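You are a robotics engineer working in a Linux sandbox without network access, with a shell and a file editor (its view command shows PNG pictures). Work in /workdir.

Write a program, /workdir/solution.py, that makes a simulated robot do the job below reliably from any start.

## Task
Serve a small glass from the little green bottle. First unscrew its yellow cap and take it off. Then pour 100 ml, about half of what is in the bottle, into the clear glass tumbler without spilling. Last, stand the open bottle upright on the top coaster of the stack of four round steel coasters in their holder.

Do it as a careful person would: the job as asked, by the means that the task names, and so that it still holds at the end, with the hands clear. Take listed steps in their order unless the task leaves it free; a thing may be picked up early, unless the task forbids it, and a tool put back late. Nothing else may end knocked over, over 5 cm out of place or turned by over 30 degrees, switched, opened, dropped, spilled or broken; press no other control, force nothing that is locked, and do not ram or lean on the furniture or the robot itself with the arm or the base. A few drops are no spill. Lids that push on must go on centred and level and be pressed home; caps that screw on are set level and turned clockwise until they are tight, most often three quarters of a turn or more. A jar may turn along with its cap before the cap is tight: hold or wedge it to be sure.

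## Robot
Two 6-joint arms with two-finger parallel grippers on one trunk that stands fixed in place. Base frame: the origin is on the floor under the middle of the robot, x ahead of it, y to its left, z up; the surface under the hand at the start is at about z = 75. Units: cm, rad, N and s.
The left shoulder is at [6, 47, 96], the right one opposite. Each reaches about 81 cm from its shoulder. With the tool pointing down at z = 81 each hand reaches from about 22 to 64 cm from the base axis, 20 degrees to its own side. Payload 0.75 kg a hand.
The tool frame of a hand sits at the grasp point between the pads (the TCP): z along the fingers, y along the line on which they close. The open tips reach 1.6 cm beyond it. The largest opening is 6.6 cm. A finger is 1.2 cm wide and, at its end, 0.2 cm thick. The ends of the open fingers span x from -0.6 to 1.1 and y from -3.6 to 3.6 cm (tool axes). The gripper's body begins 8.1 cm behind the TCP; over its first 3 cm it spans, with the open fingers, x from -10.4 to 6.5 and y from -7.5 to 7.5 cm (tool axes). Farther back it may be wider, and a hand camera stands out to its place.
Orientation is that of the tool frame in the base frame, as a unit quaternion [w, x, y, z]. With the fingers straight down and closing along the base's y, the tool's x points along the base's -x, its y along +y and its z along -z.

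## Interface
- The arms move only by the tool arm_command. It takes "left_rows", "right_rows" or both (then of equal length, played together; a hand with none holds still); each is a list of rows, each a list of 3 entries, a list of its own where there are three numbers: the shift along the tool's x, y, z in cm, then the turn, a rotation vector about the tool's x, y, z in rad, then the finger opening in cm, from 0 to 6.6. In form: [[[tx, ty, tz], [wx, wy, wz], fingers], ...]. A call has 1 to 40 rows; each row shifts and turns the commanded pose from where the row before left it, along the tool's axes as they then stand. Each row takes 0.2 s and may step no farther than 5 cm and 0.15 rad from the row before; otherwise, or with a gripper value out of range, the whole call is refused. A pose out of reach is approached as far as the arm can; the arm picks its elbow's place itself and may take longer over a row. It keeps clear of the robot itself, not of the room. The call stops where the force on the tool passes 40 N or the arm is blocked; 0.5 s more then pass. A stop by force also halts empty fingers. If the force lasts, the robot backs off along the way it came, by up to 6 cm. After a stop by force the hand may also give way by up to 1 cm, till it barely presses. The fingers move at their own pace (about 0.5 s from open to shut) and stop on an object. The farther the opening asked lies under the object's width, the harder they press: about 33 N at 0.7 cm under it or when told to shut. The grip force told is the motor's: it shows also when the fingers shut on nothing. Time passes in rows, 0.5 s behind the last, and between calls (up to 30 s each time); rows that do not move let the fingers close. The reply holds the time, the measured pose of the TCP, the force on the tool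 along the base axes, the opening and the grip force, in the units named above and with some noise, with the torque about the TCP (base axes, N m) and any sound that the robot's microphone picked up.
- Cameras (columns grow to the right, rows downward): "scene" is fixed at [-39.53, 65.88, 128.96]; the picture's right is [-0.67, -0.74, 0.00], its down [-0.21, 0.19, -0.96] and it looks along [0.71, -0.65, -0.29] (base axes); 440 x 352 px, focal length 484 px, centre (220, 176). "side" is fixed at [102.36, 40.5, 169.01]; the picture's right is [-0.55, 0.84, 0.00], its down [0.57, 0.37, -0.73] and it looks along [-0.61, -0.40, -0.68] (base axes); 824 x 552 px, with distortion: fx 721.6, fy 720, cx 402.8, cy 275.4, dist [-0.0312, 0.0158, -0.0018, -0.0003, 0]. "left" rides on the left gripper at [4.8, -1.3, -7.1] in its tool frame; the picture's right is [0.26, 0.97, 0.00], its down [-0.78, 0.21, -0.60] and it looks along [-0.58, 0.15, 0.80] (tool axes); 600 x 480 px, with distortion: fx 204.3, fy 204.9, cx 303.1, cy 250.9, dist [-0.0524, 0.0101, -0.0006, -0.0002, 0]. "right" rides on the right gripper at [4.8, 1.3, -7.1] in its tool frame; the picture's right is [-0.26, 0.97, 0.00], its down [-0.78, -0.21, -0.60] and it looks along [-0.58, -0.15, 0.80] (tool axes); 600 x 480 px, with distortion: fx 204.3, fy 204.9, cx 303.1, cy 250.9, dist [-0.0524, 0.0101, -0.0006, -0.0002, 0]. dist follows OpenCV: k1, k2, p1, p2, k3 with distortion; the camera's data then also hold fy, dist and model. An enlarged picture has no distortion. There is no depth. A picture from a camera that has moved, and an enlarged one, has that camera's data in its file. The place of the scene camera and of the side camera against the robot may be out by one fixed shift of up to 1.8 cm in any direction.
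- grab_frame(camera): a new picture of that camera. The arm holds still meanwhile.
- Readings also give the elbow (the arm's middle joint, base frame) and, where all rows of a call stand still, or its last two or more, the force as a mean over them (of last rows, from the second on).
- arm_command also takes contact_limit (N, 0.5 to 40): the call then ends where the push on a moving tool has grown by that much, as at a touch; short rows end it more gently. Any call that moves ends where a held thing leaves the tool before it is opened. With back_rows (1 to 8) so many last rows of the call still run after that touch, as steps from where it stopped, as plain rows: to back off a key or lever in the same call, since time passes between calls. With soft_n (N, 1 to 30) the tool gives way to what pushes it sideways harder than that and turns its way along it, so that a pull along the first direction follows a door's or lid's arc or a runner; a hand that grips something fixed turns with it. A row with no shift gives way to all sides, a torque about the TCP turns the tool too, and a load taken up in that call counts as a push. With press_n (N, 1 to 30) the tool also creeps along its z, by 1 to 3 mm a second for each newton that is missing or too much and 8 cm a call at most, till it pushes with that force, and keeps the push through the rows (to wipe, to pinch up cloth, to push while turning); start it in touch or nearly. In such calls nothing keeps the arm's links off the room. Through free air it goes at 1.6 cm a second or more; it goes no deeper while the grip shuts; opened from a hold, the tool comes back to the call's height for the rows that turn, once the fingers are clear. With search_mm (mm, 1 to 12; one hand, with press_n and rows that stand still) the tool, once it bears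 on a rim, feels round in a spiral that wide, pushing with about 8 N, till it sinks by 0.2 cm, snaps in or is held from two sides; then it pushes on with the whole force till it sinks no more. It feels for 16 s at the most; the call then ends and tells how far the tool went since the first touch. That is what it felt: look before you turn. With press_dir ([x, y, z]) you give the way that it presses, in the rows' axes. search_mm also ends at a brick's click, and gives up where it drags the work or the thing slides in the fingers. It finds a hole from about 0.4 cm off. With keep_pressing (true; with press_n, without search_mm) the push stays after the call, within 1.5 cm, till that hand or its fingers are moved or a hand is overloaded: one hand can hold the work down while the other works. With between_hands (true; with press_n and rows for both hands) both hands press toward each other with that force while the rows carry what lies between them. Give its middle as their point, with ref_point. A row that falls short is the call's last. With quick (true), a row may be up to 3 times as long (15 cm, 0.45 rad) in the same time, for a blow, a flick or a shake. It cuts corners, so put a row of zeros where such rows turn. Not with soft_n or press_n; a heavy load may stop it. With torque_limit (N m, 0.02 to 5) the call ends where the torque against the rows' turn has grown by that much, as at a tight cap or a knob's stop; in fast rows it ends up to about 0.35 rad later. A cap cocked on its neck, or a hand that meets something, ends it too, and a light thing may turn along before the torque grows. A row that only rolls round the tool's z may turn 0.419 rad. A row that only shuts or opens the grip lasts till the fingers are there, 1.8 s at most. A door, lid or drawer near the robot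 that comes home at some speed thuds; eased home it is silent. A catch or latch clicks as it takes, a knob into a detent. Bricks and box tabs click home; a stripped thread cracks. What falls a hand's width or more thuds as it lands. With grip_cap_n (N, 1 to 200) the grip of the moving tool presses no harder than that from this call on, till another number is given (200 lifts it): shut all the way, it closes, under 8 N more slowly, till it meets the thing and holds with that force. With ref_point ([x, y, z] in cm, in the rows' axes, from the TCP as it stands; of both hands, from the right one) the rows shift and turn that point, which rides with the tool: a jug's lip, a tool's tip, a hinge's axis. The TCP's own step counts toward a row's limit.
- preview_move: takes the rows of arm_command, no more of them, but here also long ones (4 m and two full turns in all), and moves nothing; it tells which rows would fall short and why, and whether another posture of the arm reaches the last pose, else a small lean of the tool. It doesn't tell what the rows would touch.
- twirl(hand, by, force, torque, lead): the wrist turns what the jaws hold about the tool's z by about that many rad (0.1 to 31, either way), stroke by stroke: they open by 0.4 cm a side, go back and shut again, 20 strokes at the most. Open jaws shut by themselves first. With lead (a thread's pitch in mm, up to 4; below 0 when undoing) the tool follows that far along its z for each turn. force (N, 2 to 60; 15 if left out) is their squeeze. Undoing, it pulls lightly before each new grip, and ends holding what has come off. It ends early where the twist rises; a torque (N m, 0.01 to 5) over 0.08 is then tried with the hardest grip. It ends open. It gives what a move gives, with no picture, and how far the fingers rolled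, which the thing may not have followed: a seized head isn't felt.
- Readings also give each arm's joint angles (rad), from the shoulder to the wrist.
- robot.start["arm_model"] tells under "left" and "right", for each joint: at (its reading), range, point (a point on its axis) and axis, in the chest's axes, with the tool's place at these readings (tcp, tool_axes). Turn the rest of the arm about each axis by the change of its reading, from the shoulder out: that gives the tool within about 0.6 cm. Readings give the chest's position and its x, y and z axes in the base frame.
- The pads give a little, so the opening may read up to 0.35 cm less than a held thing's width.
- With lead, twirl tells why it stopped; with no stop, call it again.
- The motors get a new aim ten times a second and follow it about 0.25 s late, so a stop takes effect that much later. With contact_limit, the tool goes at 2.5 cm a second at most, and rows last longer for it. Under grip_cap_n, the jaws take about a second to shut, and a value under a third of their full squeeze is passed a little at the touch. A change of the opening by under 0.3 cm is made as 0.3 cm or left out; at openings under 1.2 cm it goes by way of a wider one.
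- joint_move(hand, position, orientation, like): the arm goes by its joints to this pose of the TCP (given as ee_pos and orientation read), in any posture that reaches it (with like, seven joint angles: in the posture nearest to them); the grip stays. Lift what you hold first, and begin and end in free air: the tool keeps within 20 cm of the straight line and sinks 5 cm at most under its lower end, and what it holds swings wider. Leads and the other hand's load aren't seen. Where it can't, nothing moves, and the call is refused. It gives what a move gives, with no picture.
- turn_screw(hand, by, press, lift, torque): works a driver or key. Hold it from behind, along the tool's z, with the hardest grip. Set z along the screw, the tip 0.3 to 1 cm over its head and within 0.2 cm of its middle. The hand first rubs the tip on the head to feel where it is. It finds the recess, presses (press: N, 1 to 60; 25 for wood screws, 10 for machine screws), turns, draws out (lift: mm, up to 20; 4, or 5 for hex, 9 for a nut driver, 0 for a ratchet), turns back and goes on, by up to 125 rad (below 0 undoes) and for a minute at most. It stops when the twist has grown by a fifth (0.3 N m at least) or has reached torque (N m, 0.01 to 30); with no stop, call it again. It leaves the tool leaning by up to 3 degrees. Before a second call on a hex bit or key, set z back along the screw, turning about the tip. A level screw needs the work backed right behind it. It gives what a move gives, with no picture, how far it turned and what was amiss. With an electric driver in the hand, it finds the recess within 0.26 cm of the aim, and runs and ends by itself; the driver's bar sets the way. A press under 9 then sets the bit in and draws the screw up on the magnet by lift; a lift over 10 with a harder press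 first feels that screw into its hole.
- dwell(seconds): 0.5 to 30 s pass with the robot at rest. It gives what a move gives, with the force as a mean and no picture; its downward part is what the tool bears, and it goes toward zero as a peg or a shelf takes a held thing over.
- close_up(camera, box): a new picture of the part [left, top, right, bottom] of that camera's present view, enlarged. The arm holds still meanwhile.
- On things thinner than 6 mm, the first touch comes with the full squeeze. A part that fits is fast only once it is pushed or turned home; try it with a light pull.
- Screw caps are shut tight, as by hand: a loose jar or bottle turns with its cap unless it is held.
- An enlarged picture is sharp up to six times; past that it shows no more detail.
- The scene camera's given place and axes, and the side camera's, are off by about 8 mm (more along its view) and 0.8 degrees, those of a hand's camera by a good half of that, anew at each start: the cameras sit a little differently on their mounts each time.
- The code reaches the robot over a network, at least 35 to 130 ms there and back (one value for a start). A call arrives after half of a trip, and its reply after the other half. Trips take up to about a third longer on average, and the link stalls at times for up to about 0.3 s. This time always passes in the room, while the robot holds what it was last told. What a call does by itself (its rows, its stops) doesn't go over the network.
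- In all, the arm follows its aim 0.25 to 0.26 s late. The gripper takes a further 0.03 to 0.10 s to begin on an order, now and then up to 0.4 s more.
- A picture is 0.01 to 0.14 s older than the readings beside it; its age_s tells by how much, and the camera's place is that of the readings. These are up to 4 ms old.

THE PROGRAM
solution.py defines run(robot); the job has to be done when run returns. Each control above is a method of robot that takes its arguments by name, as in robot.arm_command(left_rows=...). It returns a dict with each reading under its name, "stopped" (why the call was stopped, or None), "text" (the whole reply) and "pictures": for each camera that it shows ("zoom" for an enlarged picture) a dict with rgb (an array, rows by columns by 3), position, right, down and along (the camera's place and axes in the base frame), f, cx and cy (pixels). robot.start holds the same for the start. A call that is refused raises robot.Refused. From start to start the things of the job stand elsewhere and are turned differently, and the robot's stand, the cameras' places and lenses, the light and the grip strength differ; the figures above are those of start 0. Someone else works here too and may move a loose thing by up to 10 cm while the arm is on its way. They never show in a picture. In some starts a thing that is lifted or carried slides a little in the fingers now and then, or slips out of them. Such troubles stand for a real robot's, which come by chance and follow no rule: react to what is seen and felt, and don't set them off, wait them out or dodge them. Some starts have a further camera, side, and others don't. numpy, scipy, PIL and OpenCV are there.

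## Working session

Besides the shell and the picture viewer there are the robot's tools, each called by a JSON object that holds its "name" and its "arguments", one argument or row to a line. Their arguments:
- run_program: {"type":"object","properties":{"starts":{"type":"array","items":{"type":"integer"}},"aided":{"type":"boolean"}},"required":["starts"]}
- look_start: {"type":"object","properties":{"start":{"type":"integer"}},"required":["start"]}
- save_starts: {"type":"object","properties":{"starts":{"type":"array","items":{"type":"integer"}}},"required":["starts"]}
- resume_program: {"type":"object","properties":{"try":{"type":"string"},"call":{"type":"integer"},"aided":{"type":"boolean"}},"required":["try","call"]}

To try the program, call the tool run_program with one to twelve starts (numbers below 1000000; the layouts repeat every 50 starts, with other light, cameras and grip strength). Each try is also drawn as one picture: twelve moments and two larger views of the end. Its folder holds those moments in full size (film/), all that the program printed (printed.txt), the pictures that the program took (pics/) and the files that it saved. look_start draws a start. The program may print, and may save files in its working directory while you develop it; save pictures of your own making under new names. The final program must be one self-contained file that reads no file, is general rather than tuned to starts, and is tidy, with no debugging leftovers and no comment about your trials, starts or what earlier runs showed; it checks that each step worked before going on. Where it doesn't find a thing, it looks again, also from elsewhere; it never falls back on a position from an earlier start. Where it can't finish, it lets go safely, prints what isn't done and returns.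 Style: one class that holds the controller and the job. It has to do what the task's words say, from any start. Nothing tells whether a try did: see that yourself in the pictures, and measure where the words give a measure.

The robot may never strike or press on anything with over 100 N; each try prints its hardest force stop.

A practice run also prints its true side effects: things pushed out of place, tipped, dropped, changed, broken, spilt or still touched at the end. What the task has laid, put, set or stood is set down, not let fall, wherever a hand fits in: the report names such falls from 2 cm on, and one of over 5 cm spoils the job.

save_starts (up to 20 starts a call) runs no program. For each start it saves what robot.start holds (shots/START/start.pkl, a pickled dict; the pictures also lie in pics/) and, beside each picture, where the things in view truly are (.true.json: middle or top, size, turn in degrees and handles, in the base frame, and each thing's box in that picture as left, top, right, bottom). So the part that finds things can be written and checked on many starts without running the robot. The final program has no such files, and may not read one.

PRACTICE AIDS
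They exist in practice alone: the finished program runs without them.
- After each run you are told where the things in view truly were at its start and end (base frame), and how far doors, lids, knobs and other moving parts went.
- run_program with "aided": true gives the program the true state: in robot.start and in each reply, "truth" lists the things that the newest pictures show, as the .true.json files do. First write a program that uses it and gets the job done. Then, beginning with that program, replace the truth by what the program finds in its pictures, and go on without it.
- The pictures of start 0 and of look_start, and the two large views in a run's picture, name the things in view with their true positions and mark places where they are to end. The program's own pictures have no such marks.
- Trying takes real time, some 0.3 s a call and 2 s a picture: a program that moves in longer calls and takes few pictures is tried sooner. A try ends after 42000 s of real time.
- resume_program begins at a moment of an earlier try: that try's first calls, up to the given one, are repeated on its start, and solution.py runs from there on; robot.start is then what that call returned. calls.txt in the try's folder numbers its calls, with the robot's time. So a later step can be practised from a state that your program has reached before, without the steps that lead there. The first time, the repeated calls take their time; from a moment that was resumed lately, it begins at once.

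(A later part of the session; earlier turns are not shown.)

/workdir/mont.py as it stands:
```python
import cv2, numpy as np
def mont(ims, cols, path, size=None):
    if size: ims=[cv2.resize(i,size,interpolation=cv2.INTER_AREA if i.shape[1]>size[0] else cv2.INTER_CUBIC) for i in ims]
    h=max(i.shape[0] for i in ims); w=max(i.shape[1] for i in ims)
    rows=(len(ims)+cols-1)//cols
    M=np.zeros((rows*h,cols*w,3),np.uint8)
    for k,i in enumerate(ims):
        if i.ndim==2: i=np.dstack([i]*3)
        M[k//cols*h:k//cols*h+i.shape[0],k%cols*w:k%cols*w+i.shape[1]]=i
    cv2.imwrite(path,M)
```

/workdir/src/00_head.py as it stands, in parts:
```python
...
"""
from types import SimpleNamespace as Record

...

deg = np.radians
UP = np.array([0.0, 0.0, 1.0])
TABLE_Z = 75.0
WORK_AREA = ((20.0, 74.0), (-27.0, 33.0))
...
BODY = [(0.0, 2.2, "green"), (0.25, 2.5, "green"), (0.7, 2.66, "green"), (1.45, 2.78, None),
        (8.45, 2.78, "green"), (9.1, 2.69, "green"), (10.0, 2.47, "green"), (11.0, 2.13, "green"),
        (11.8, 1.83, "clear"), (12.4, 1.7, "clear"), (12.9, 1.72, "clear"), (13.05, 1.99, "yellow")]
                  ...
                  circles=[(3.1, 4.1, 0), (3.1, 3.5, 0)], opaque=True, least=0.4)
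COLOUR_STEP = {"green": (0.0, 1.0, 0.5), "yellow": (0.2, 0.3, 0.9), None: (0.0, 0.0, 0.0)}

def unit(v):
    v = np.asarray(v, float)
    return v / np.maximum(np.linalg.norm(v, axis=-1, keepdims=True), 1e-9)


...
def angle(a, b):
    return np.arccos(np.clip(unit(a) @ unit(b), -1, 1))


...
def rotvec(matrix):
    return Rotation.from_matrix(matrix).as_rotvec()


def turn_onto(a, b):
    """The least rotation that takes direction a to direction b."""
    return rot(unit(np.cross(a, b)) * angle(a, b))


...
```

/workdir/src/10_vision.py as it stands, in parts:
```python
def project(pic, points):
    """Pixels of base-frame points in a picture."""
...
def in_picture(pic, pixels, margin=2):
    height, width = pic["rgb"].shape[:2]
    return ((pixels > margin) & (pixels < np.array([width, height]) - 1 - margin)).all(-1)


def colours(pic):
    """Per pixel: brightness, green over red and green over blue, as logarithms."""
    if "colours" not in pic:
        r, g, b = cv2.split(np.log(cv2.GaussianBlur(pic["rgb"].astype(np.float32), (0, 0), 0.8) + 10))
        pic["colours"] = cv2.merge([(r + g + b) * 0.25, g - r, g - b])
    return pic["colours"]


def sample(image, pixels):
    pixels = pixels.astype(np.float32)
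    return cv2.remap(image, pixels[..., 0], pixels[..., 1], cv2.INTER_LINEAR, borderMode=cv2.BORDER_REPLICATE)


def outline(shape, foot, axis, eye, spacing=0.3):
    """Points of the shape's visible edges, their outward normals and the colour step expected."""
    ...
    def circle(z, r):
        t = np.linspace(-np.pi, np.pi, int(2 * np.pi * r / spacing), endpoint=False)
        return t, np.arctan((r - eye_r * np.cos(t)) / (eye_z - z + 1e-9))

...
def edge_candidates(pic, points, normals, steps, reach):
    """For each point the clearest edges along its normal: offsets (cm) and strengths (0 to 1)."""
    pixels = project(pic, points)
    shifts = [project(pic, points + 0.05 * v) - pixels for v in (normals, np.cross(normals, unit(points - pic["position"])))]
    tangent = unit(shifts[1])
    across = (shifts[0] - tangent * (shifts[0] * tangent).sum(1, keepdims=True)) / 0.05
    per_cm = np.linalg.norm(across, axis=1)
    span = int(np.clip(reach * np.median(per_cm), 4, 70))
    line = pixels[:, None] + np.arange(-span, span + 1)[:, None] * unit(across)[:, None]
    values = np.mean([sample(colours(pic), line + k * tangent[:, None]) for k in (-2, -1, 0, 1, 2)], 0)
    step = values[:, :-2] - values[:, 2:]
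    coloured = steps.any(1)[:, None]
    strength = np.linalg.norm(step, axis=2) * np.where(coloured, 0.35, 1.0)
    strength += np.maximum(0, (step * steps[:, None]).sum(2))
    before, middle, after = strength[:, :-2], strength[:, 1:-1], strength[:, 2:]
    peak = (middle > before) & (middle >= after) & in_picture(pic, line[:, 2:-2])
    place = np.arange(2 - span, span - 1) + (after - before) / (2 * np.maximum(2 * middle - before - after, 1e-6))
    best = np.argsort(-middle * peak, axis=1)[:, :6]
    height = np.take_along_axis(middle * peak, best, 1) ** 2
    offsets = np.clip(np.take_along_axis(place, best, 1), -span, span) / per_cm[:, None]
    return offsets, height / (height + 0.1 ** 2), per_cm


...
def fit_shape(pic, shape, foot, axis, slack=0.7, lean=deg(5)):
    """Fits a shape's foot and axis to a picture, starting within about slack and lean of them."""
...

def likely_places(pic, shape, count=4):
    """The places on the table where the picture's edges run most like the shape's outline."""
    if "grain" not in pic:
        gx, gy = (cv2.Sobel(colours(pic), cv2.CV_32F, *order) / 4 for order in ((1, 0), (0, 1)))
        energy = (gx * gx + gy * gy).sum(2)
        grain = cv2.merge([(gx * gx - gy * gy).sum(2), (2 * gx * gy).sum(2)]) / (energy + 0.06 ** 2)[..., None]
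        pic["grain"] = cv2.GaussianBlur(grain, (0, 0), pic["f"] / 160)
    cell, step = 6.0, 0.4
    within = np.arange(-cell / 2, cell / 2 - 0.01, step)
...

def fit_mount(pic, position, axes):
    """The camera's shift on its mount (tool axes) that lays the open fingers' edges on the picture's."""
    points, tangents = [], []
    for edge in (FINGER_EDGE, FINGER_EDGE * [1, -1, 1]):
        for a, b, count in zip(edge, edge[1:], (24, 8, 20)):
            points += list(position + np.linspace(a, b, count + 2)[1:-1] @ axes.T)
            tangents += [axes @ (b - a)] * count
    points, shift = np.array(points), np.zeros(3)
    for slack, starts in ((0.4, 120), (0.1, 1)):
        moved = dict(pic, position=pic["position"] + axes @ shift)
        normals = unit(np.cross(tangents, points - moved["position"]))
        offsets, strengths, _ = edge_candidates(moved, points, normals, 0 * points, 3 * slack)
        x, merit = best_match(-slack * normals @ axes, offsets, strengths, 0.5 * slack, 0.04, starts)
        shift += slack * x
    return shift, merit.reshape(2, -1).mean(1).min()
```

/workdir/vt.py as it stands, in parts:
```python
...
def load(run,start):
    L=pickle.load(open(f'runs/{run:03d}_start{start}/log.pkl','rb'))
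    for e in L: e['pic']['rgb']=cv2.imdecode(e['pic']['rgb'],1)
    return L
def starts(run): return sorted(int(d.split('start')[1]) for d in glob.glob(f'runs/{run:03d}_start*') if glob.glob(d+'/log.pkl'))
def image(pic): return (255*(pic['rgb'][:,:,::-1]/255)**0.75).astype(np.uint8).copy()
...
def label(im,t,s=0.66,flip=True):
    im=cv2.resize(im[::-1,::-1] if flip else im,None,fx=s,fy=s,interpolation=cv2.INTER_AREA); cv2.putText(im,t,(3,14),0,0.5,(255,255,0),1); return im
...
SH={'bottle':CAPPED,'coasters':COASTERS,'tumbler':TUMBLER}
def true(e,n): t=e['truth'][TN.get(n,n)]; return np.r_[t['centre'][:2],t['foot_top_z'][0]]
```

View /workdir/v/h.png

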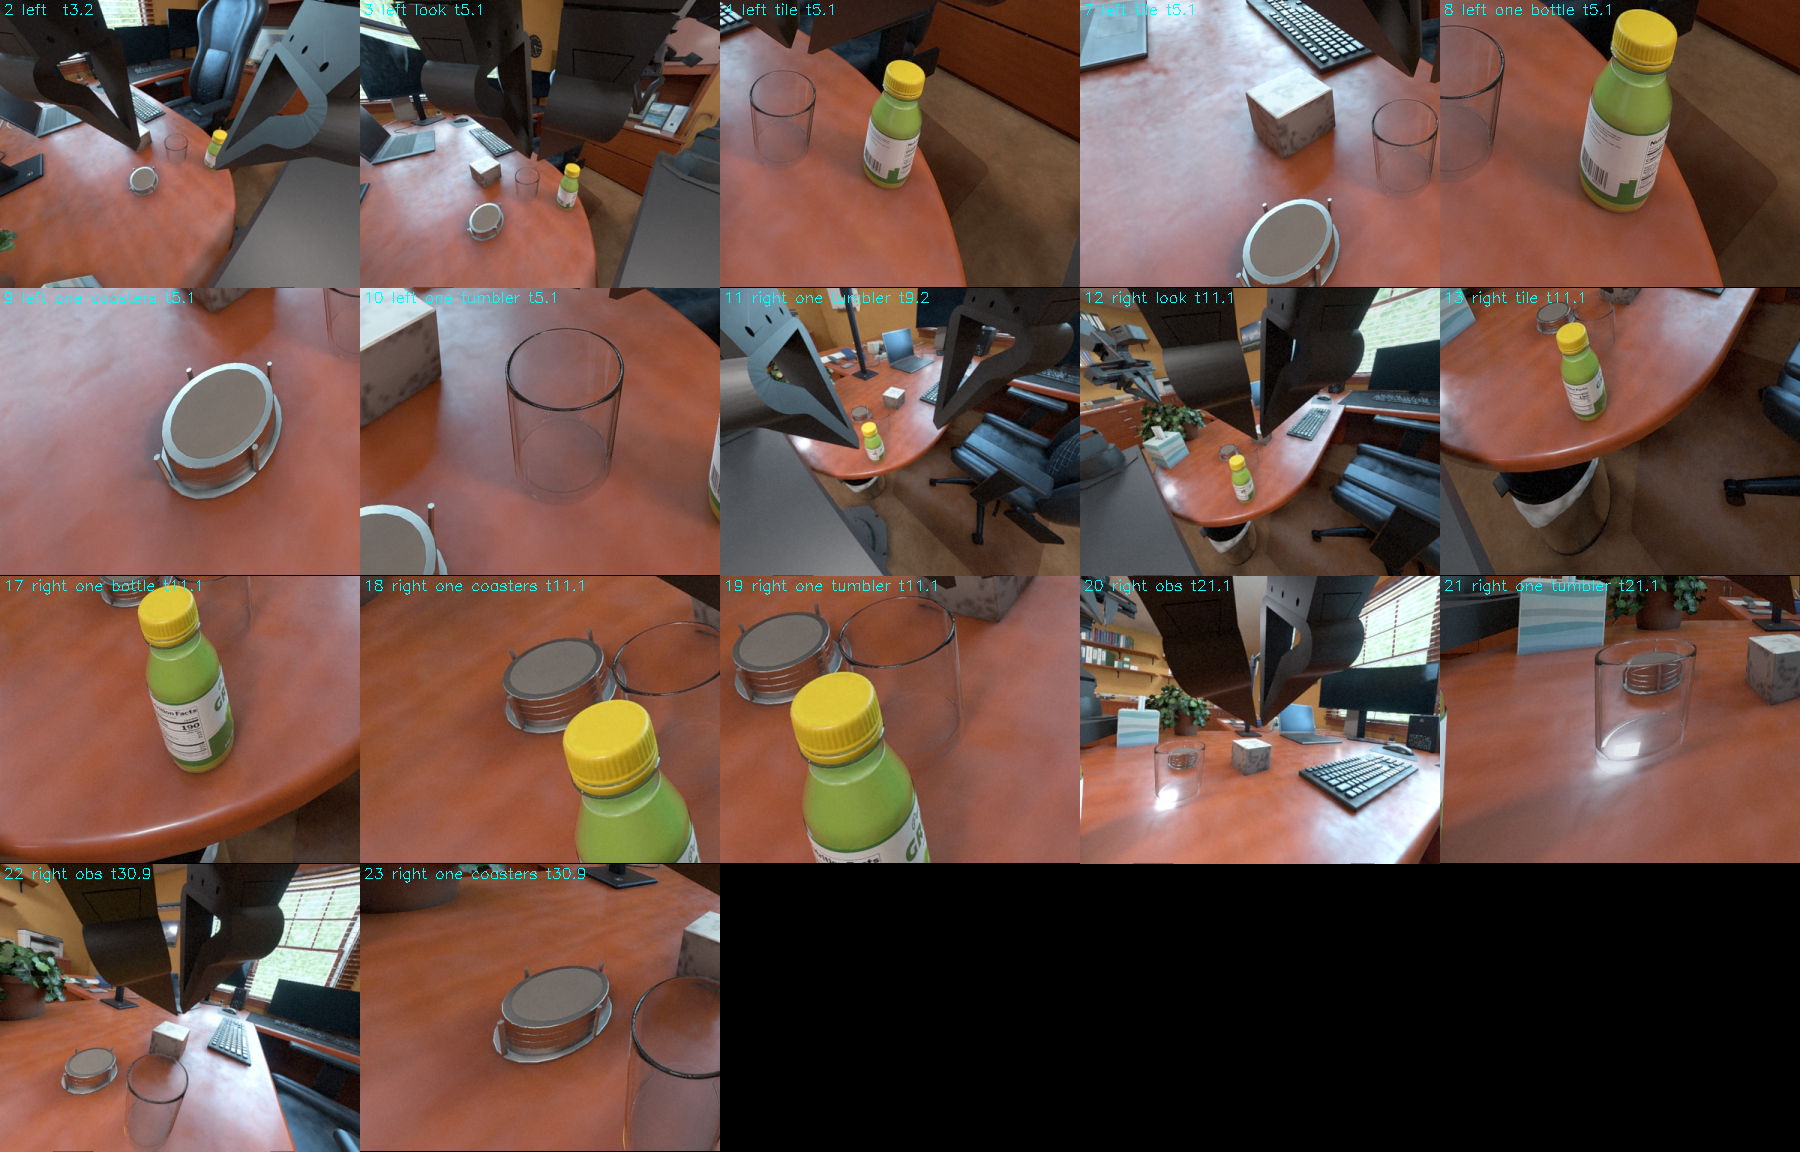

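```bash
cd /workdir && cat > t_d.py <<'E'
from vt import *
for st in starts(10):
  L=load(10,st)
  for j,e in enumerate(L):
    p=e['pic']
    if e['tag']=='look':
        out=f"{st:2d} {e['hand'][0]} wide "
        for n,sh in SH.items():
            C=likely_places(p,sh,6); d=[np.linalg.norm(f-true(e,n)) for _,f in C]; r=[i for i,x in enumerate(d) if x<6.5]
            out+=f"| {n[:4]} "+(f"r{r[0]} {C[r[0]][0]:.2f}" if r else "miss   ")+f" nxt {max(s for (s,_),x in zip(C,d) if x>=6.5):.2f} "
        print(out)
    if e['tag'].startswith('one') and e['box']:
        n=e['tag'][4:]; sh=SH[n]; C=likely_places(p,sh,2); T=true(e,n); f=fit_shape(p,sh,C[0][1],UP,0.8,deg(5)); h=sh.profile[-1][0]/2
        lev=turn_onto(f.axis,UP); P=e['pose'][e['hand']][0]; foot=P+lev@(f.foot-P)
        rng=np.linalg.norm(f.foot+h*f.axis-f.eye); rt=np.linalg.norm(T+h*UP-(P+lev@(f.eye-P)))
        oth={m:round(float(fit_shape(p,SH[m],likely_places(p,SH[m],1)[0][1],UP,0.8,deg(5)).quality),2) for m in SH if m!=n}
        print(f"     {j:2d} {n[:4]} s{C[0][0]:.2f}/{C[1][0]:.2f} q{f.quality:.2f} tilt",np.degrees(rotvec(lev))[:2].round(1),'err',(foot-T).round(1),f'range {rt:.0f} {100*(rng/rt-1):+.1f}%',list(oth.values()))
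E
time python3 t_d.py
```

```text
 0 l wide | bott r0 0.60 nxt 0.35 | coas r0 0.65 nxt 0.36 | tumb r1 0.35 nxt 0.38 
      8 bott s0.37/0.24 q0.60 tilt [ 1.3 -2.7] err [ 0.   1.2 -0.4] range 45 -0.6% [0.27, 0.24]
      9 coas s0.35/0.14 q0.79 tilt [ 1.4 -1.7] err [-0.1  0.9 -1.3] range 44 +1.8% [0.5, 0.28]
     10 tumb s0.31/0.12 q0.56 tilt [ 1.1 -2.6] err [0.1 1.4 0.2] range 52 -1.9% [0.23, 0.34]
 0 r wide | bott r0 0.52 nxt 0.40 | coas r0 0.71 nxt 0.32 | tumb r0 0.44 nxt 0.33 
     17 bott s0.30/0.18 q0.55 tilt [-2.5 -2.3] err [-0.  -2.3 -0.1] range 48 -2.5% [0.55, 0.25]
     18 coas s0.35/0.16 q0.56 tilt [-1.5 -3.1] err [ 1.9 -0.3 -0.6] range 57 +1.7% [0.59, 0.21]
     19 tumb s0.35/0.17 q0.53 tilt [-2.  -2.4] err [-0.2 -1.4  0.2] range 41 -1.8% [0.55, 0.34]
     21 tumb s0.25/0.24 q0.36 tilt [-5.3 -0. ] err [ 6.4 16.1 -2.4] range 27 +58.0% [0.48, 0.43]
     23 coas s0.52/0.46 q0.54 tilt [-1.4 -2.5] err [ 1.5 -0.5 -0.3] range 30 +1.4% [0.57, 0.28]
 2 l wide | bott r0 0.75 nxt 0.29 | coas r0 0.72 nxt 0.41 | tumb r3 0.38 nxt 0.40 
      8 bott s0.54/0.28 q0.62 tilt [ 0.8 -0.7] err [-0.7 -0.   0.7] range 37 -2.3% [0.0, 0.25]
      9 coas s0.46/0.10 q0.81 tilt [1.1 0.7] err [-0.4 -0.5 -0.9] range 43 +1.4% [0.2, 0.24]
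     10 tumb s0.31/0.11 q0.52 tilt [ 0.8 -0. ] err [-1.4 -0.6  0.5] range 52 -2.1% [0.22, 0.34]
 2 r wide | bott r0 0.68 nxt 0.45 | coas r1 0.37 nxt 0.42 | tumb miss    nxt 0.39 
     17 bott s0.43/0.25 q0.73 tilt [-0.8  1.8] err [-1.  -0.5  0.6] range 46 -2.3% [0.36, 0.26]
     18 coas s0.17/0.16 q0.28 tilt [-0.5 -4.4] err [ 6.1 13.5 -1.5] range 61 +22.0% [0.76, 0.28]
     19 tumb s0.08/0.08 q0.10 tilt [ 1.5 -0.1] err [ 3.6 -9.9  1.8] range 58 -5.4% [0.17, 0.1]
     21 tumb s0.39/0.25 q0.45 tilt [0.4 1.9] err [ 0.3 -0.6  0.2] range 28 -2.3% [0.28, 0.57]
     23 coas s0.30/0.26 q0.37 tilt [ 0.1 -1.4] err [-4.5 -2.9  0.8] range 30 -12.7% [0.24, 0.39]
 4 l wide | bott r0 0.63 nxt 0.44 | coas r0 0.70 nxt 0.58 | tumb r2 0.38 nxt 0.47 
      8 bott s0.35/0.28 q0.69 tilt [ 4.  -2.6] err [0.2 1.2 0.9] range 42 -3.2% [0.39, 0.27]
      9 coas s0.42/0.12 q0.81 tilt [ 3.9 -1.4] err [-0.7  0.8 -0.7] range 43 +0.3% [0.21, 0.23]
     10 tumb s0.31/0.11 q0.55 tilt [ 3.8 -2.3] err [-0.4  1.2  0.7] range 45 -2.7% [0.23, 0.34]
 4 r wide | bott r0 0.74 nxt 0.54 | coas r0 0.60 nxt 0.47 | tumb r0 0.42 nxt 0.36 
     17 bott s0.49/0.27 q0.68 tilt [-1.6  0.9] err [ 0.3 -0.5  0.7] range 39 -1.7% [0.35, 0.26]
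     18 coas s0.32/0.15 q0.51 tilt [-1.3  0.5] err [ 2.3  0.5 -0.3] range 61 +2.5% [0.0, 0.36]
     19 tumb s0.23/0.22 q0.43 tilt [-1.9  0.8] err [ 0.5 -1.2  0.6] range 50 -1.7% [0.62, 0.52]
     21 tumb s0.39/0.23 q0.50 tilt [-1.2 -0.3] err [ 1.1 -0.3 -0. ] range 28 -1.1% [0.34, 0.41]
     23 coas s0.48/0.27 q0.54 tilt [-2.1  0.6] err [ 0.4  0.9 -0.3] range 31 +3.0% [0.26, 0.4]
 9 l wide | bott r0 0.58 nxt 0.29 | coas r0 0.69 nxt 0.44 | tumb miss    nxt 0.36 
      8 bott s0.34/0.16 q0.59 tilt [-0.2 -0.4] err [ 0.1  1.8 -0.4] range 46 -1.5% [0.21, 0.36]
      9 coas s0.38/0.12 q0.73 tilt [-0.7  0.1] err [ 0.2  1.  -1.3] range 44 +2.4% [0.2, 0.26]
     10 tumb s0.14/0.13 q0.34 tilt [0.7 1.2] err [-1.1  2.6 -0.9] range 54 -2.4% [0.56, 0.34]
 9 r wide | bott r0 0.49 nxt 0.41 | coas r0 0.63 nxt 0.40 | tumb r1 0.33 nxt 0.35 
     17 bott s0.33/0.23 q0.64 tilt [2.5 4.8] err [-1.1  0.4 -0.6] range 44 +0.1% [0.59, 0.28]
     18 coas s0.29/0.13 q0.59 tilt [3.4 3.5] err [-0.7  1.8 -0.9] range 58 +2.6% [0.16, 0.23]
     19 tumb s0.19/0.17 q0.28 tilt [2.9 4. ] err [-6.9  5.9 -0.1] range 53 -2.3% [0.62, 0.25]
     21 tumb s0.23/0.23 q0.34 tilt [-10.8   5.5] err [ 14.7  31.7 -10.9] range 28 +122.9% [0.36, 0.23]
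     23 coas s0.39/0.20 q0.59 tilt [3.4 3.3] err [-0.4  1.3 -0.3] range 30 +3.1% [0.22, 0.22]
16 l wide | bott r0 0.72 nxt 0.36 | coas r0 0.73 nxt 0.48 | tumb r1 0.44 nxt 0.48 
      8 bott s0.52/0.32 q0.71 tilt [ 2.7 -1.3] err [-0.3  0.4  0.8] range 37 -2.5% [0.38, 0.31]
      9 coas s0.50/0.13 q0.83 tilt [3.1 0.2] err [-0.9  0.4 -0.8] range 43 +0.5% [0.2, 0.31]
     10 tumb s0.33/0.28 q0.55 tilt [ 2.9 -0.8] err [-0.7  0.7  0.6] range 46 -2.3% [0.62, 0.28]
16 r wide | bott r0 0.71 nxt 0.45 | coas r0 0.44 nxt 0.39 | tumb miss    nxt 0.42 
     17 bott s0.48/0.24 q0.69 tilt [-1.8  1.3] err [ 0.4 -1.2  0. ] range 45 -1.6% [0.33, 0.3]
     18 coas s0.17/0.16 q0.29 tilt [ 4.5 -2. ] err [ 5.5 11.8  1.3] range 61 +17.2% [0.7, 0.29]
     19 tumb s0.26/0.14 q0.45 tilt [-1.2  0.7] err [ 0.5 -1.   0.3] range 50 -1.1% [0.54, 0.45]
     21 tumb s0.48/0.27 q0.53 tilt [-0.4 -0.8] err [ 0.5 -0.1 -0.2] range 28 -0.3% [0.46, 0.45]
     23 coas s0.32/0.26 q0.43 tilt [-1.2 -1. ] err [0.7 1.1 0.2] range 31 +2.6% [0.22, 0.37]
23 l wide | bott r0 0.70 nxt 0.37 | coas r0 0.73 nxt 0.34 | tumb miss    nxt 0.39 
      8 bott s0.42/0.27 q0.63 tilt [-3.9  1.5] err [-1.1  1.   0.2] range 39 -2.6% [0.23, 0.21]
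      9 coas s0.44/0.15 q0.66 tilt [-3.6  2.5] err [-0.1 -0.7 -1.6] range 43 +3.3% [0.15, 0.31]
     10 tumb s0.12/0.09 q0.32 tilt [-3.4  1.9] err [-2.3 -0.1 -0.7] range 55 -1.1% [0.16, 0.19]
23 r wide | bott r0 0.63 nxt 0.43 | coas r0 0.52 nxt 0.33 | tumb r0 0.40 nxt 0.37 
     17 bott s0.40/0.22 q0.64 tilt [2.4 2.5] err [-0.5 -0.9  0.3] range 39 -2.4% [0.45, 0.23]
     18 coas s0.26/0.14 q0.45 tilt [3.7 2.4] err [-0.4  1.2 -0.2] range 57 +1.4% [0.25, 0.18]
     19 tumb s0.33/0.13 q0.48 tilt [2.5 3. ] err [-0.6  0.1 -0.2] range 45 -0.4% [0.15, 0.25]
     21 tumb s0.27/0.26 q0.35 tilt [3.5 5. ] err [-22.7  41.2   7.8] range 27 +156.6% [0.31, 0.39]
     23 coas s0.44/0.22 q0.51 tilt [3.4 2.3] err [-0.1  0.8  0.1] range 30 +1.4% [0.24, 0.21]
25 l wide | bott r0 0.73 nxt 0.30 | coas r0 0.68 nxt 0.36 | tumb miss    nxt 0.38 
      8 bott s0.39/0.23 q0.74 tilt [-2.3  0.6] err [-1.2  0.8  0.2] range 46 -2.5% [0.28, 0.42]
      9 coas s0.38/0.20 q0.78 tilt [-2.1  1.6] err [-0.1 -0.2 -1.3] range 43 +2.4% [0.18, 0.28]
     10 tumb s0.21/0.14 q0.40 tilt [-2.5  0.3] err [-1.3 -0.   0.2] range 59 -1.5% [0.45, 0.32]
25 r wide | bott r0 0.73 nxt 0.48 | coas r0 0.71 nxt 0.46 | tumb r0 0.50 nxt 0.46 
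     17 bott s0.49/0.28 q0.68 tilt [-1.2 -0.5] err [ 0.5 -1.3  0.7] range 39 -2.1% [0.62, 0.25]
     18 coas s0.35/0.11 q0.57 tilt [-1.3 -0.8] err [ 2.8 -0.7 -0.5] range 57 +1.9% [0.0, 0.27]
     19 tumb s0.35/0.16 q0.54 tilt [-1.2 -0.3] err [-0.1 -2.1  0.6] range 49 -2.0% [0.24, 0.35]
     21 tumb s0.32/0.26 q0.50 tilt [-1.5 -2.7] err [ 0.5  0.  -0.1] range 27 +0.1% [0.26, 0.54]
     23 coas s0.41/0.21 q0.58 tilt [-2.8  0.3] err [0.8 0.5 0. ] range 30 +2.0% [0.19, 0.3]
real	0m43.667s
user	0m43.088s
sys	0m0.203s
```

```bash
cd /workdir && python3 - <<'E'
from vt import *
ims=[]
for st,j in ((9,10),(9,19),(9,21),(23,10),(23,21),(0,21),(25,10),(2,21),(2,23),(16,21),(25,21),(4,21)):
    e=load(10,st)[j]; ims.append(label(image(e['pic']),f'{st} {j}',0.8))
mont(ims,4,'v/h.png')
E
```

```text
(no output)
```

View /workdir/v/h.png

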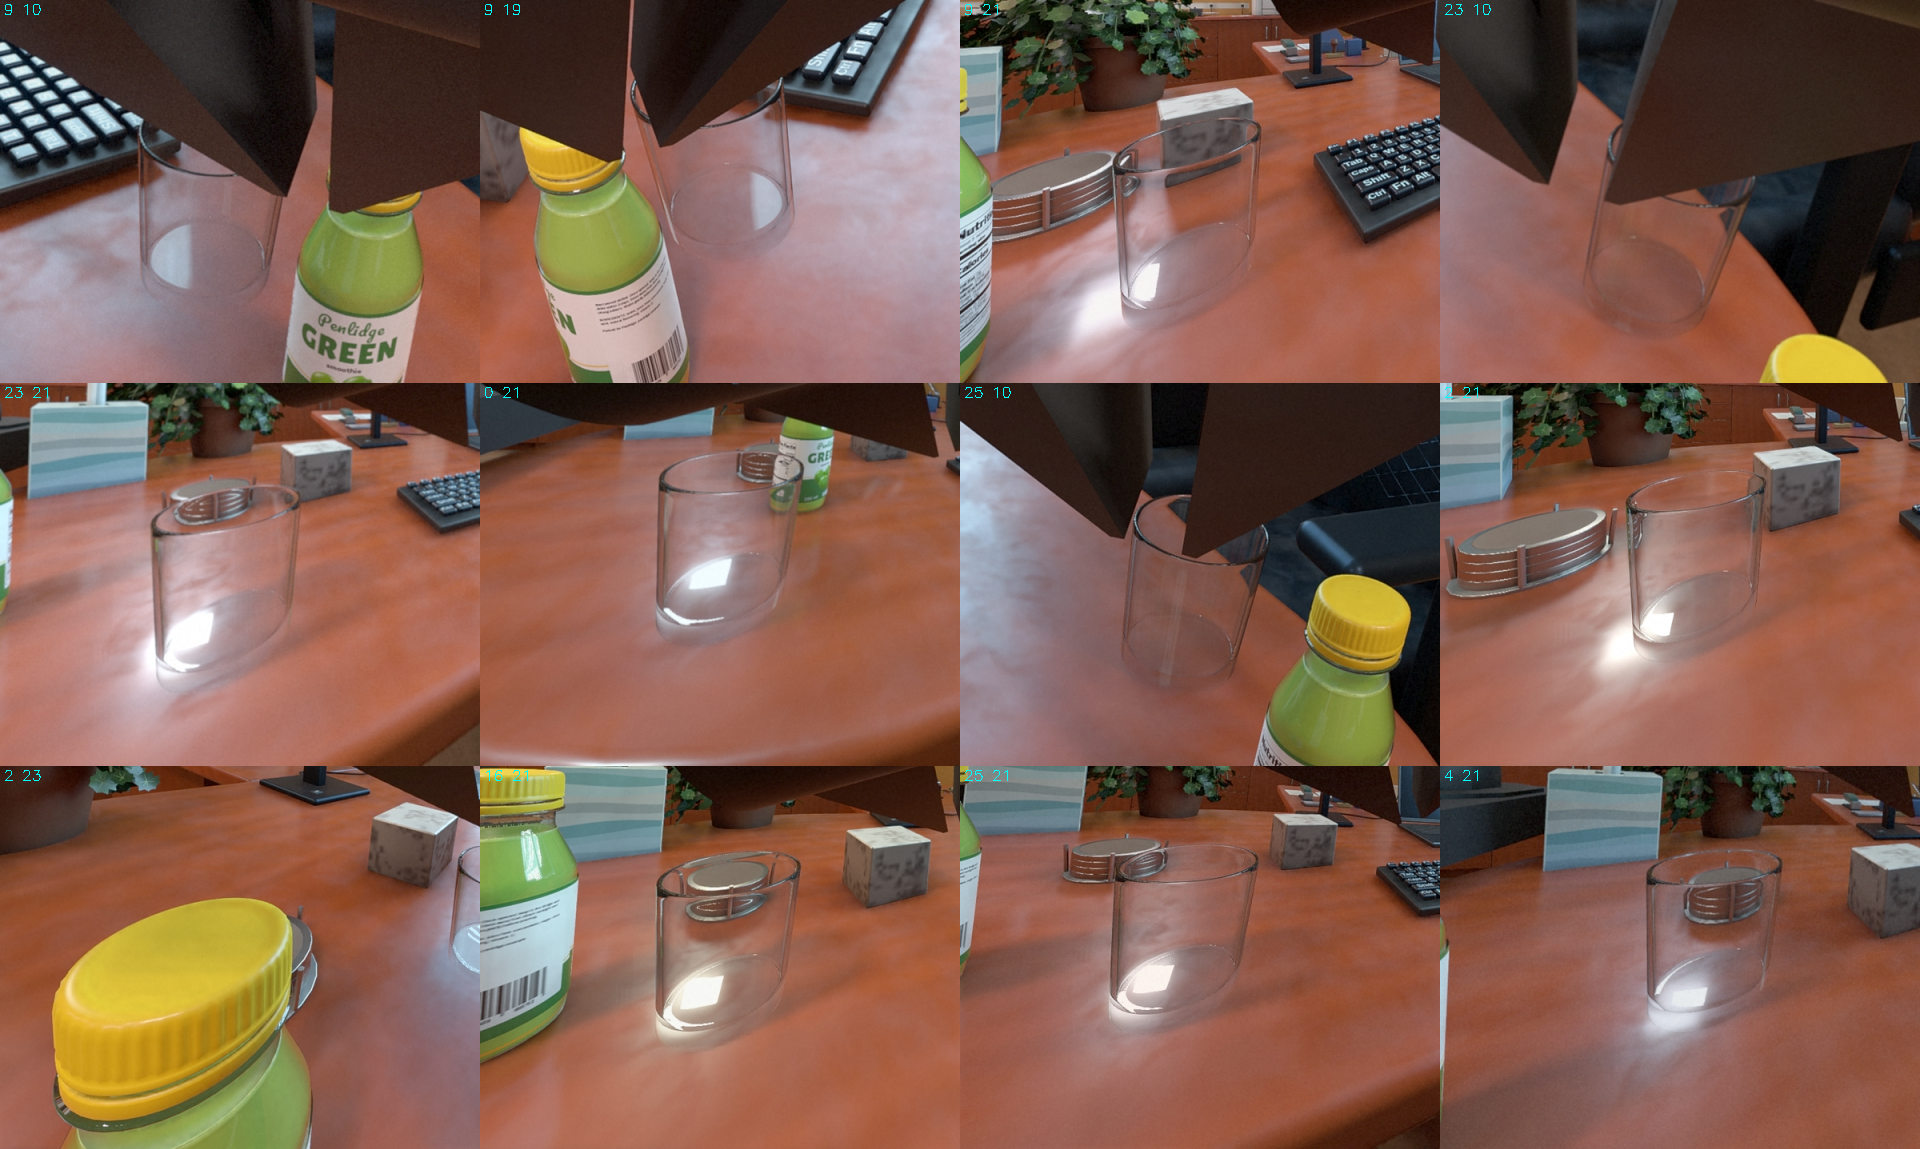

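```bash
cd /workdir && cat > t_m.py <<'E'
from vt import *
def local(p,sh,T):
    h=sh.profile[-1][0]/2; v=T+h*UP-p['position']; B=turn_onto(UP,v); best=None
    for a in(-2.4,-0.8,0.8,2.4):
        for b in(-2.4,-0.8,0.8,2.4):
            f=fit_shape(p,sh,T+(a*B[:,0]+b*B[:,1])*np.linalg.norm(v)/35,UP,0.7,deg(4))
            if best is None or f.quality>best.quality: best=f
    return best
if __name__=='__main__':
  out=[]
  for st in starts(10):
    for j,e in enumerate(load(10,st)):
        if e['tag'].startswith('one') and e['box'] and (st,j) not in ((2,18),(2,19),(2,23),(16,18),(9,10),(9,19),(23,10),(25,10)):
            n=e['tag'][4:]; f=local(e['pic'],SH[n],true(e,n)); e['pic'].pop('colours'); out.append((st,j,n,e,f))
  pickle.dump(out,open('v/pos.pkl','wb'))
E
python3 t_m.py; cat > t_m2.py <<'E'
from vt import *
out=pickle.load(open('v/pos.pkl','rb')); ims=[]
# rectified mean silhouettes: edge strength against (radius,height) at true range
for n in SH:
    sh=SH[n]; h=sh.profile[-1][0]/2; acc=[];circ=[]; rr=[]
    zs=np.arange(2*h+0.8,-0.6,-0.02); rs=np.arange(1.2 if n=='bottle' else 2.6,3.3 if n=='bottle' else 5.3,0.02); Z,Rr=np.meshgrid(zs,rs,indexing='ij')
    for st,j,m,e,f in out:
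        if m!=n: continue
        p=e['pic']; lev=turn_onto(f.axis,UP); P=e['pose'][e['hand']][0]; mid=f.foot+h*f.axis
        k=np.linalg.norm(true(e,n)+h*UP-(P+lev@(f.eye-P)))/np.linalg.norm(mid-f.eye); rr.append(100*(1/k-1))
        foot=f.eye+k*(mid-f.eye)-h*f.axis
        c=colours(p); G=np.sqrt((cv2.Sobel(c,-1,1,0)**2+cv2.Sobel(c,-1,0,1)**2).sum(2))/4; G=G**2/(G**2+.15**2)
        a=f.axis; d=f.eye-foot; ez=d@a; u=unit(d-ez*a); w=np.cross(a,u); er=d@u
        def S(ts): return np.mean([sample(G,project(p,foot+Z[...,None]*a+Rr[...,None]*(np.cos(t)[...,None]*u+np.sin(t)[...,None]*w))) for t in ts],0)
        t0=np.arccos(np.clip(Rr/er,-1,1)); o=np.ones_like(Z)
        acc.append([S([t0,-t0]),S([o*t for t in np.linspace(-1.2,1.2,25)]),S([o*t for t in np.linspace(1.9,4.38,25)])])
    print(n,np.round(rr,1),np.median(rr))
    A=np.mean(acc,0)
    for a in A:
        im=cv2.cvtColor(np.clip(a*300,0,255).astype(np.uint8),cv2.COLOR_GRAY2BGR)
        for z,r in [x[:2] for x in sh.profile+sh.circles]: cv2.circle(im,(int((r-rs[0])/.02),int((zs[0]-z)/.02)),2,(0,0,255),-1)
        ims.append(np.pad(im,((0,830-len(im)),(0,6),(0,0))))
cv2.imwrite('v/h.png',cv2.resize(np.hstack(ims),None,fx=1.4,fy=1.4))
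E
python3 t_m2.py
```

```text
bottle [-0.5 -2.3 -2.4 -2.3 -3.2 -1.8 -1.5  0.2 -2.4 -1.6 -2.5 -2.3 -2.5 -2.2] -2.2738292396577653
coasters [ 1.8  1.6  1.7  1.4  0.3 -1.1  2.9  2.4  3.8  3.2  0.5  2.8  3.3  1.5  1.6  2.4  2.3  2. ] 1.921645574245212
tumbler [-1.9 -1.8 -3.1 -2.1 -2.2 -2.7 -1.7 -1.1  2.7 -2.4 -1.1 -0.3 -0.4  0.6 -2.   0.2] -1.7628061893415814
```

View /workdir/v/h.png

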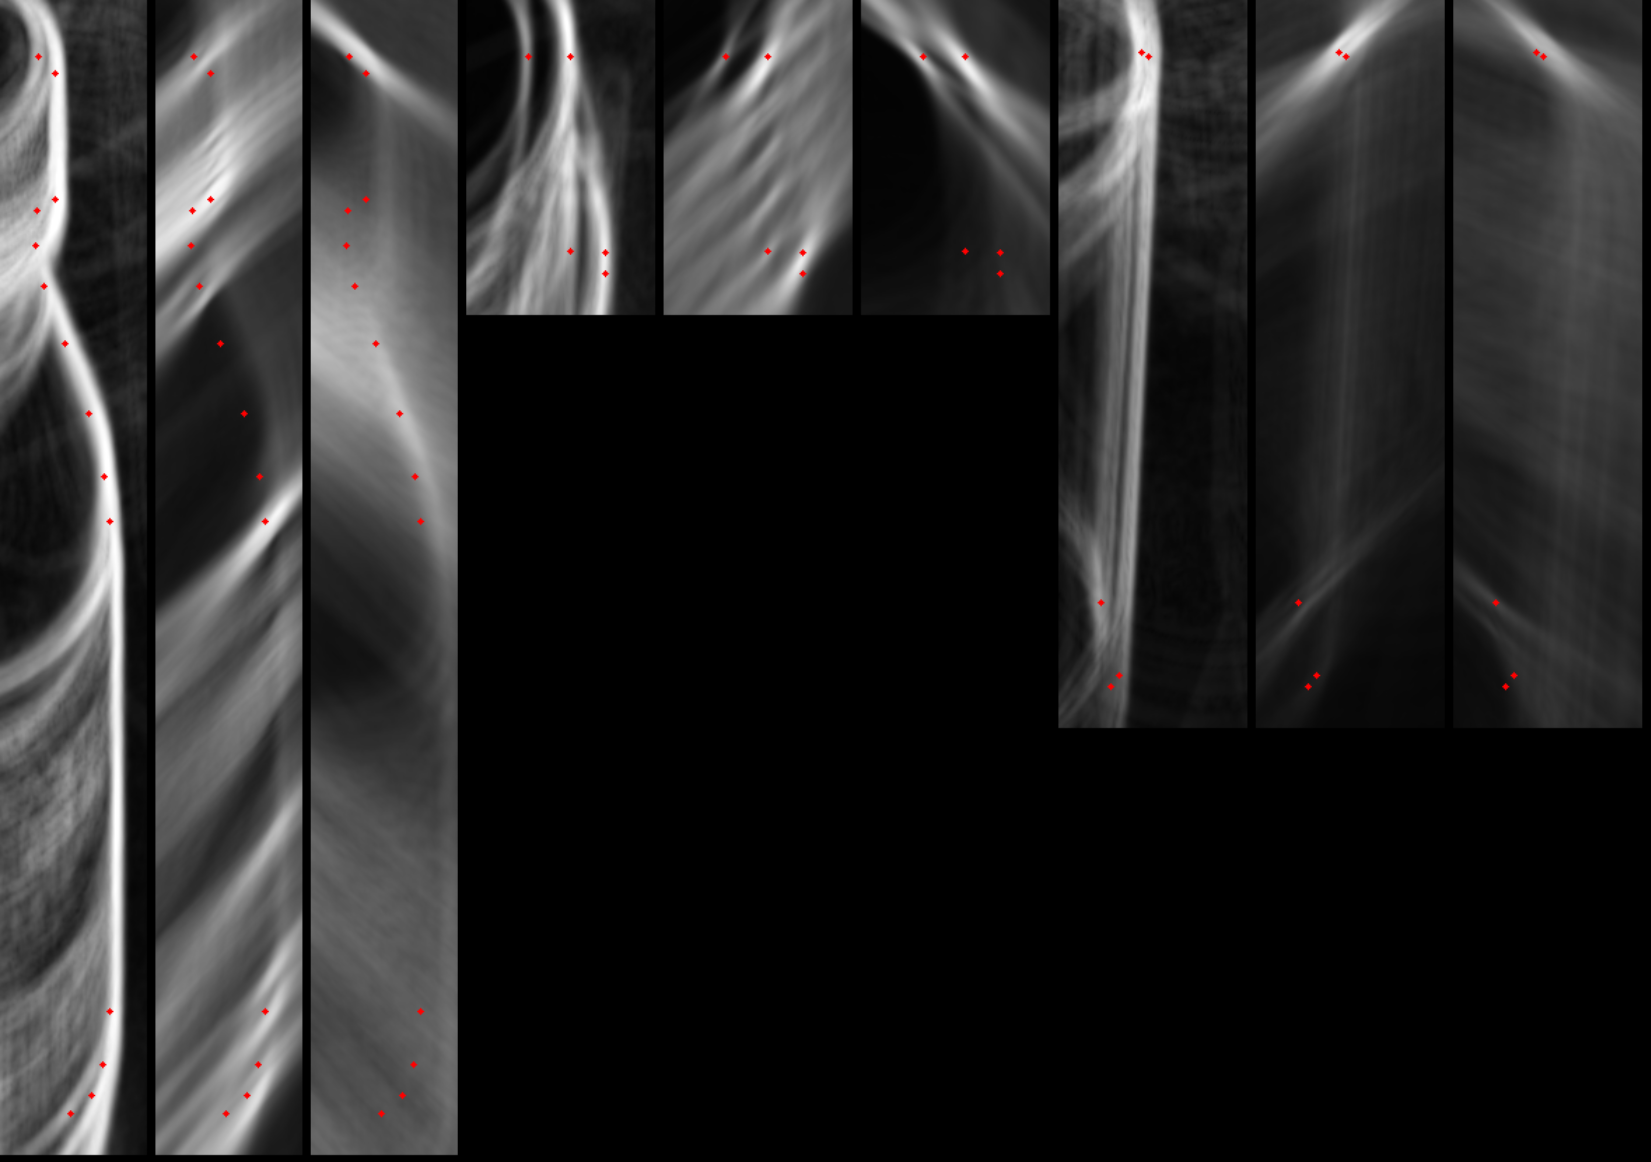

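```bash
cd /workdir && python3 - <<'E'
s=open('src/00_head.py').read()
a=s.index('BODY = '); b=s.index('COLOUR_STEP')
s=s[:a]+'''BODY = [(0.0, 2.25, "green"), (0.25, 2.55, "green"), (0.7, 2.72, "green"), (1.45, 2.83, None),
        (8.45, 2.83, "green"), (9.1, 2.74, "green"), (10.0, 2.52, "green"), (11.0, 2.16, "green"),
        (11.8, 1.83, "clear"), (12.4, 1.7, "clear"), (12.9, 1.72, "clear"), (13.05, 2.02, "yellow")]
LABEL = [(1.45, 2.83, 0), (8.45, 2.83, 0)]
CAPPED = Record(profile=BODY + [(14.88, 2.02, "yellow"), (15.13, 1.8, "yellow")],
                circles=LABEL, opaque=True, least=0.4)
UNCAPPED = Record(profile=BODY + [(13.45, 2.02, "clear"), (13.5, 1.75, None), (14.8, 1.72, None)],
                  circles=LABEL, opaque=True, least=0.4)
TUMBLER = Record(profile=[(0.0, 3.55, "clear"), (0.6, 3.58, None), (9.1, 3.96, "clear")],
                 circles=[(9.07, 3.84, 0.11), (1.2, 3.3, 0)], opaque=False, least=0.33)
COASTERS = Record(profile=[(0.0, 4.55, None), (0.3, 4.55, "clear"), (0.31, 4.04, None), (3.1, 4.04, "clear")],
                  circles=[(3.1, 4.04, 0), (3.1, 3.44, 0)], opaque=True, least=0.4)
'''+s[b:]
open('src/00_head.py','w').write(s)
s=open('src/10_vision.py').read()
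s=s.replace("for k in (-2, -1, 0, 1, 2)], 0)","for k in (-4, -2, 0, 2, 4)], 0)")
a=s.index('def likely_places'); b=s.index('def fit_mount')
s=s[:a]+'''def likely_places(pic, shape, near=None, count=4):
    """Feet, on the table as a somewhat tilted camera sees it, where edges run like the shape's outline."""
    if "grain" not in pic:
        gx, gy = (cv2.Sobel(colours(pic), cv2.CV_32F, *order) / 4 for order in ((1, 0), (0, 1)))
        energy = (gx * gx + gy * gy).sum(2)
        grain = cv2.merge([(gx * gx - gy * gy).sum(2), (2 * gx * gy).sum(2)]) / (energy + GR ** 2)[..., None]
        pic["grain"] = cv2.GaussianBlur(grain, (0, 0), pic["f"] / BL)
    area = WORK_AREA if near is None else [(v - 4, v + 4.1) for v in near[:2]]
    found = []
    for x, y in product(np.arange(*area[0], 4), np.arange(*area[1], 4)):
        foot = np.array([x, y, TABLE_Z if near is None else near[2]])
        view = foot + UP * shape.profile[-1][0] / 2 - pic["position"]
        if not in_picture(pic, project(pic, pic["position"] + view), -0.1 * pic["f"]):
            continue
        points, normals, _ = outline(shape, foot, UP, pic["position"], 0.7)
        tangents = np.cross(normals, unit(points - pic["position"]))
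        run = project(pic, points + 0.05 * tangents) - project(pic, points)
        turn = 2 * np.arctan2(run[:, 0], -run[:, 1])
        step, side = 0.01 * np.linalg.norm(view), unit(np.cross(view, UP))
        shifts = np.array(list(product(np.arange(-2.4, 2.5, step), step * np.arange(-12, 13))))
        shifts = shifts @ [side, np.cross(side, unit(view))]
        pixels = project(pic, points + shifts[:, None])
        agreement = (sample(pic["grain"], pixels) * np.c_[np.cos(turn), np.sin(turn)]).sum(2)
        score = (agreement * in_picture(pic, pixels)).mean(1)
        found.append((score.max(), foot + shifts[score.argmax()]))
    places = []
    for score, foot in sorted(found, key=lambda entry: -entry[0]):
        if all(angle(foot - pic["position"], other - pic["position"]) > 0.05 for _, other in places):
            places.append((score, foot))
    return places[:count]


'''+s[b:]
open('src/10_vision.py','w').write(s)
s=open('src/00_head.py').read()
s=s.replace("from types import","from itertools import product\nfrom types import").replace("deg = np.radians","GR,BL=0.05,160\ndeg = np.radians")
open('src/00_head.py','w').write(s)
E
python3 t_m.py; cat > t_d.py <<'E'
import vt
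from vt import *
pos=pickle.load(open('v/pos.pkl','rb'))
def cast(p,f,sh): return unit(f.foot+f.axis*sh.profile[-1][0]/2-p['position'])
print('one-thing zooms')
for n in SH:
  rows=[]
  for st,j,m,e,f in pos:
    if m!=n: continue
    p=e['pic']; sh=SH[n]; t0=time.time(); C=likely_places(p,sh,true(e,n)+[1.5,-1.5,0],2); F=[fit_shape(p,sh,c[1],UP,0.8,deg(5)) for c in C]
    ok=[angle(cast(p,g,sh),cast(p,f,sh))<0.015 for g in F]
    rows.append(f"{st}/{j}:{f.quality:.2f}{'' if ok[0] else ('~' if ok[1] else '!!')}")
  print(n,round(time.time()-t0,2),' '.join(rows))
print('false fits')
for n in SH:
  Q=[]
  for st in starts(10):
    L=load(10,st)
    for j in (4,7,9,10,16,19,21,23):
        e=L[j]; p=e['pic']; sh=SH[n]; h=sh.profile[-1][0]/2
        for s,c in likely_places(p,sh,None,4):
            g=fit_shape(p,sh,c,UP,0.8,deg(5))
            if angle(cast(p,g,sh),true(e,n)+h*UP-p['position'])>0.13: Q.append((round(float(g.quality),2),st,j,round(float(s),2)))
  print(n,sorted(Q)[::-1][:8])
E
time python3 t_d.py
```

```text
one-thing zooms
bottle 0.21 0/8:0.64 0/17:0.55 2/8:0.64 2/17:0.73 4/8:0.68 4/17:0.66 9/8:0.61 9/17:0.66 16/8:0.68 16/17:0.65 23/8:0.60 23/17:0.64 25/8:0.71 25/17:0.68
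coasters 0.18 0/9:0.74 0/18:0.50 0/23:0.50 2/9:0.76 4/9:0.77 4/18:0.45~ 4/23:0.52 9/9:0.69 9/18:0.50 9/23:0.57 16/9:0.79 16/23:0.43 23/9:0.65 23/18:0.41 23/23:0.49 25/9:0.74 25/18:0.56 25/23:0.56
tumbler 0.23 0/10:0.55 0/19:0.53 0/21:0.50 2/10:0.49 2/21:0.44 4/10:0.53 4/19:0.45 4/21:0.52 9/21:0.47 16/10:0.51 16/19:0.40 16/21:0.51 23/19:0.47 23/21:0.43 25/19:0.51 25/21:0.47
false fitsTraceback (most recent call last):
  File "/workdir/t_d.py", line 20, in <module>
    e=L[j]; p=e['pic']; sh=SH[n]; h=sh.profile[-1][0]/2
      ~^^^
IndexError: list index out of range

real	0m34.716s
user	0m33.931s
sys	0m0.492s
```

```bash
cd /workdir && sed -i 's/    L=load(10,st)$/    L=load(10,st)\n    if len(L)<20: continue/; s/for j in (4,7,9,10,16,19,21,23)/for j in (4,7,10,16,21,23)/' t_d.py && time python3 t_d.py | tail -3
```

```text
bottle [(0.36, 0, 4, 0.25), (0.35, 23, 21, 0.21), (0.35, 23, 21, 0.2), (0.34, 25, 21, 0.2), (0.34, 4, 4, 0.31), (0.33, 25, 4, 0.24), (0.33, 4, 21, 0.2), (0.33, 4, 21, 0.18)]
coasters [(0.72, 0, 21, 0.36), (0.7, 4, 21, 0.36), (0.69, 9, 21, 0.34), (0.68, 9, 21, 0.33), (0.66, 23, 21, 0.37), (0.62, 2, 4, 0.38), (0.58, 16, 4, 0.43), (0.57, 23, 21, 0.41)]
tumbler [(0.49, 25, 21, 0.29), (0.46, 4, 16, 0.3), (0.44, 23, 16, 0.27), (0.44, 9, 21, 0.34), (0.44, 9, 21, 0.31), (0.44, 0, 16, 0.3), (0.43, 9, 16, 0.3), (0.42, 4, 21, 0.31)]
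real	1m39.772s
user	1m38.059s
sys	0m0.588s
```

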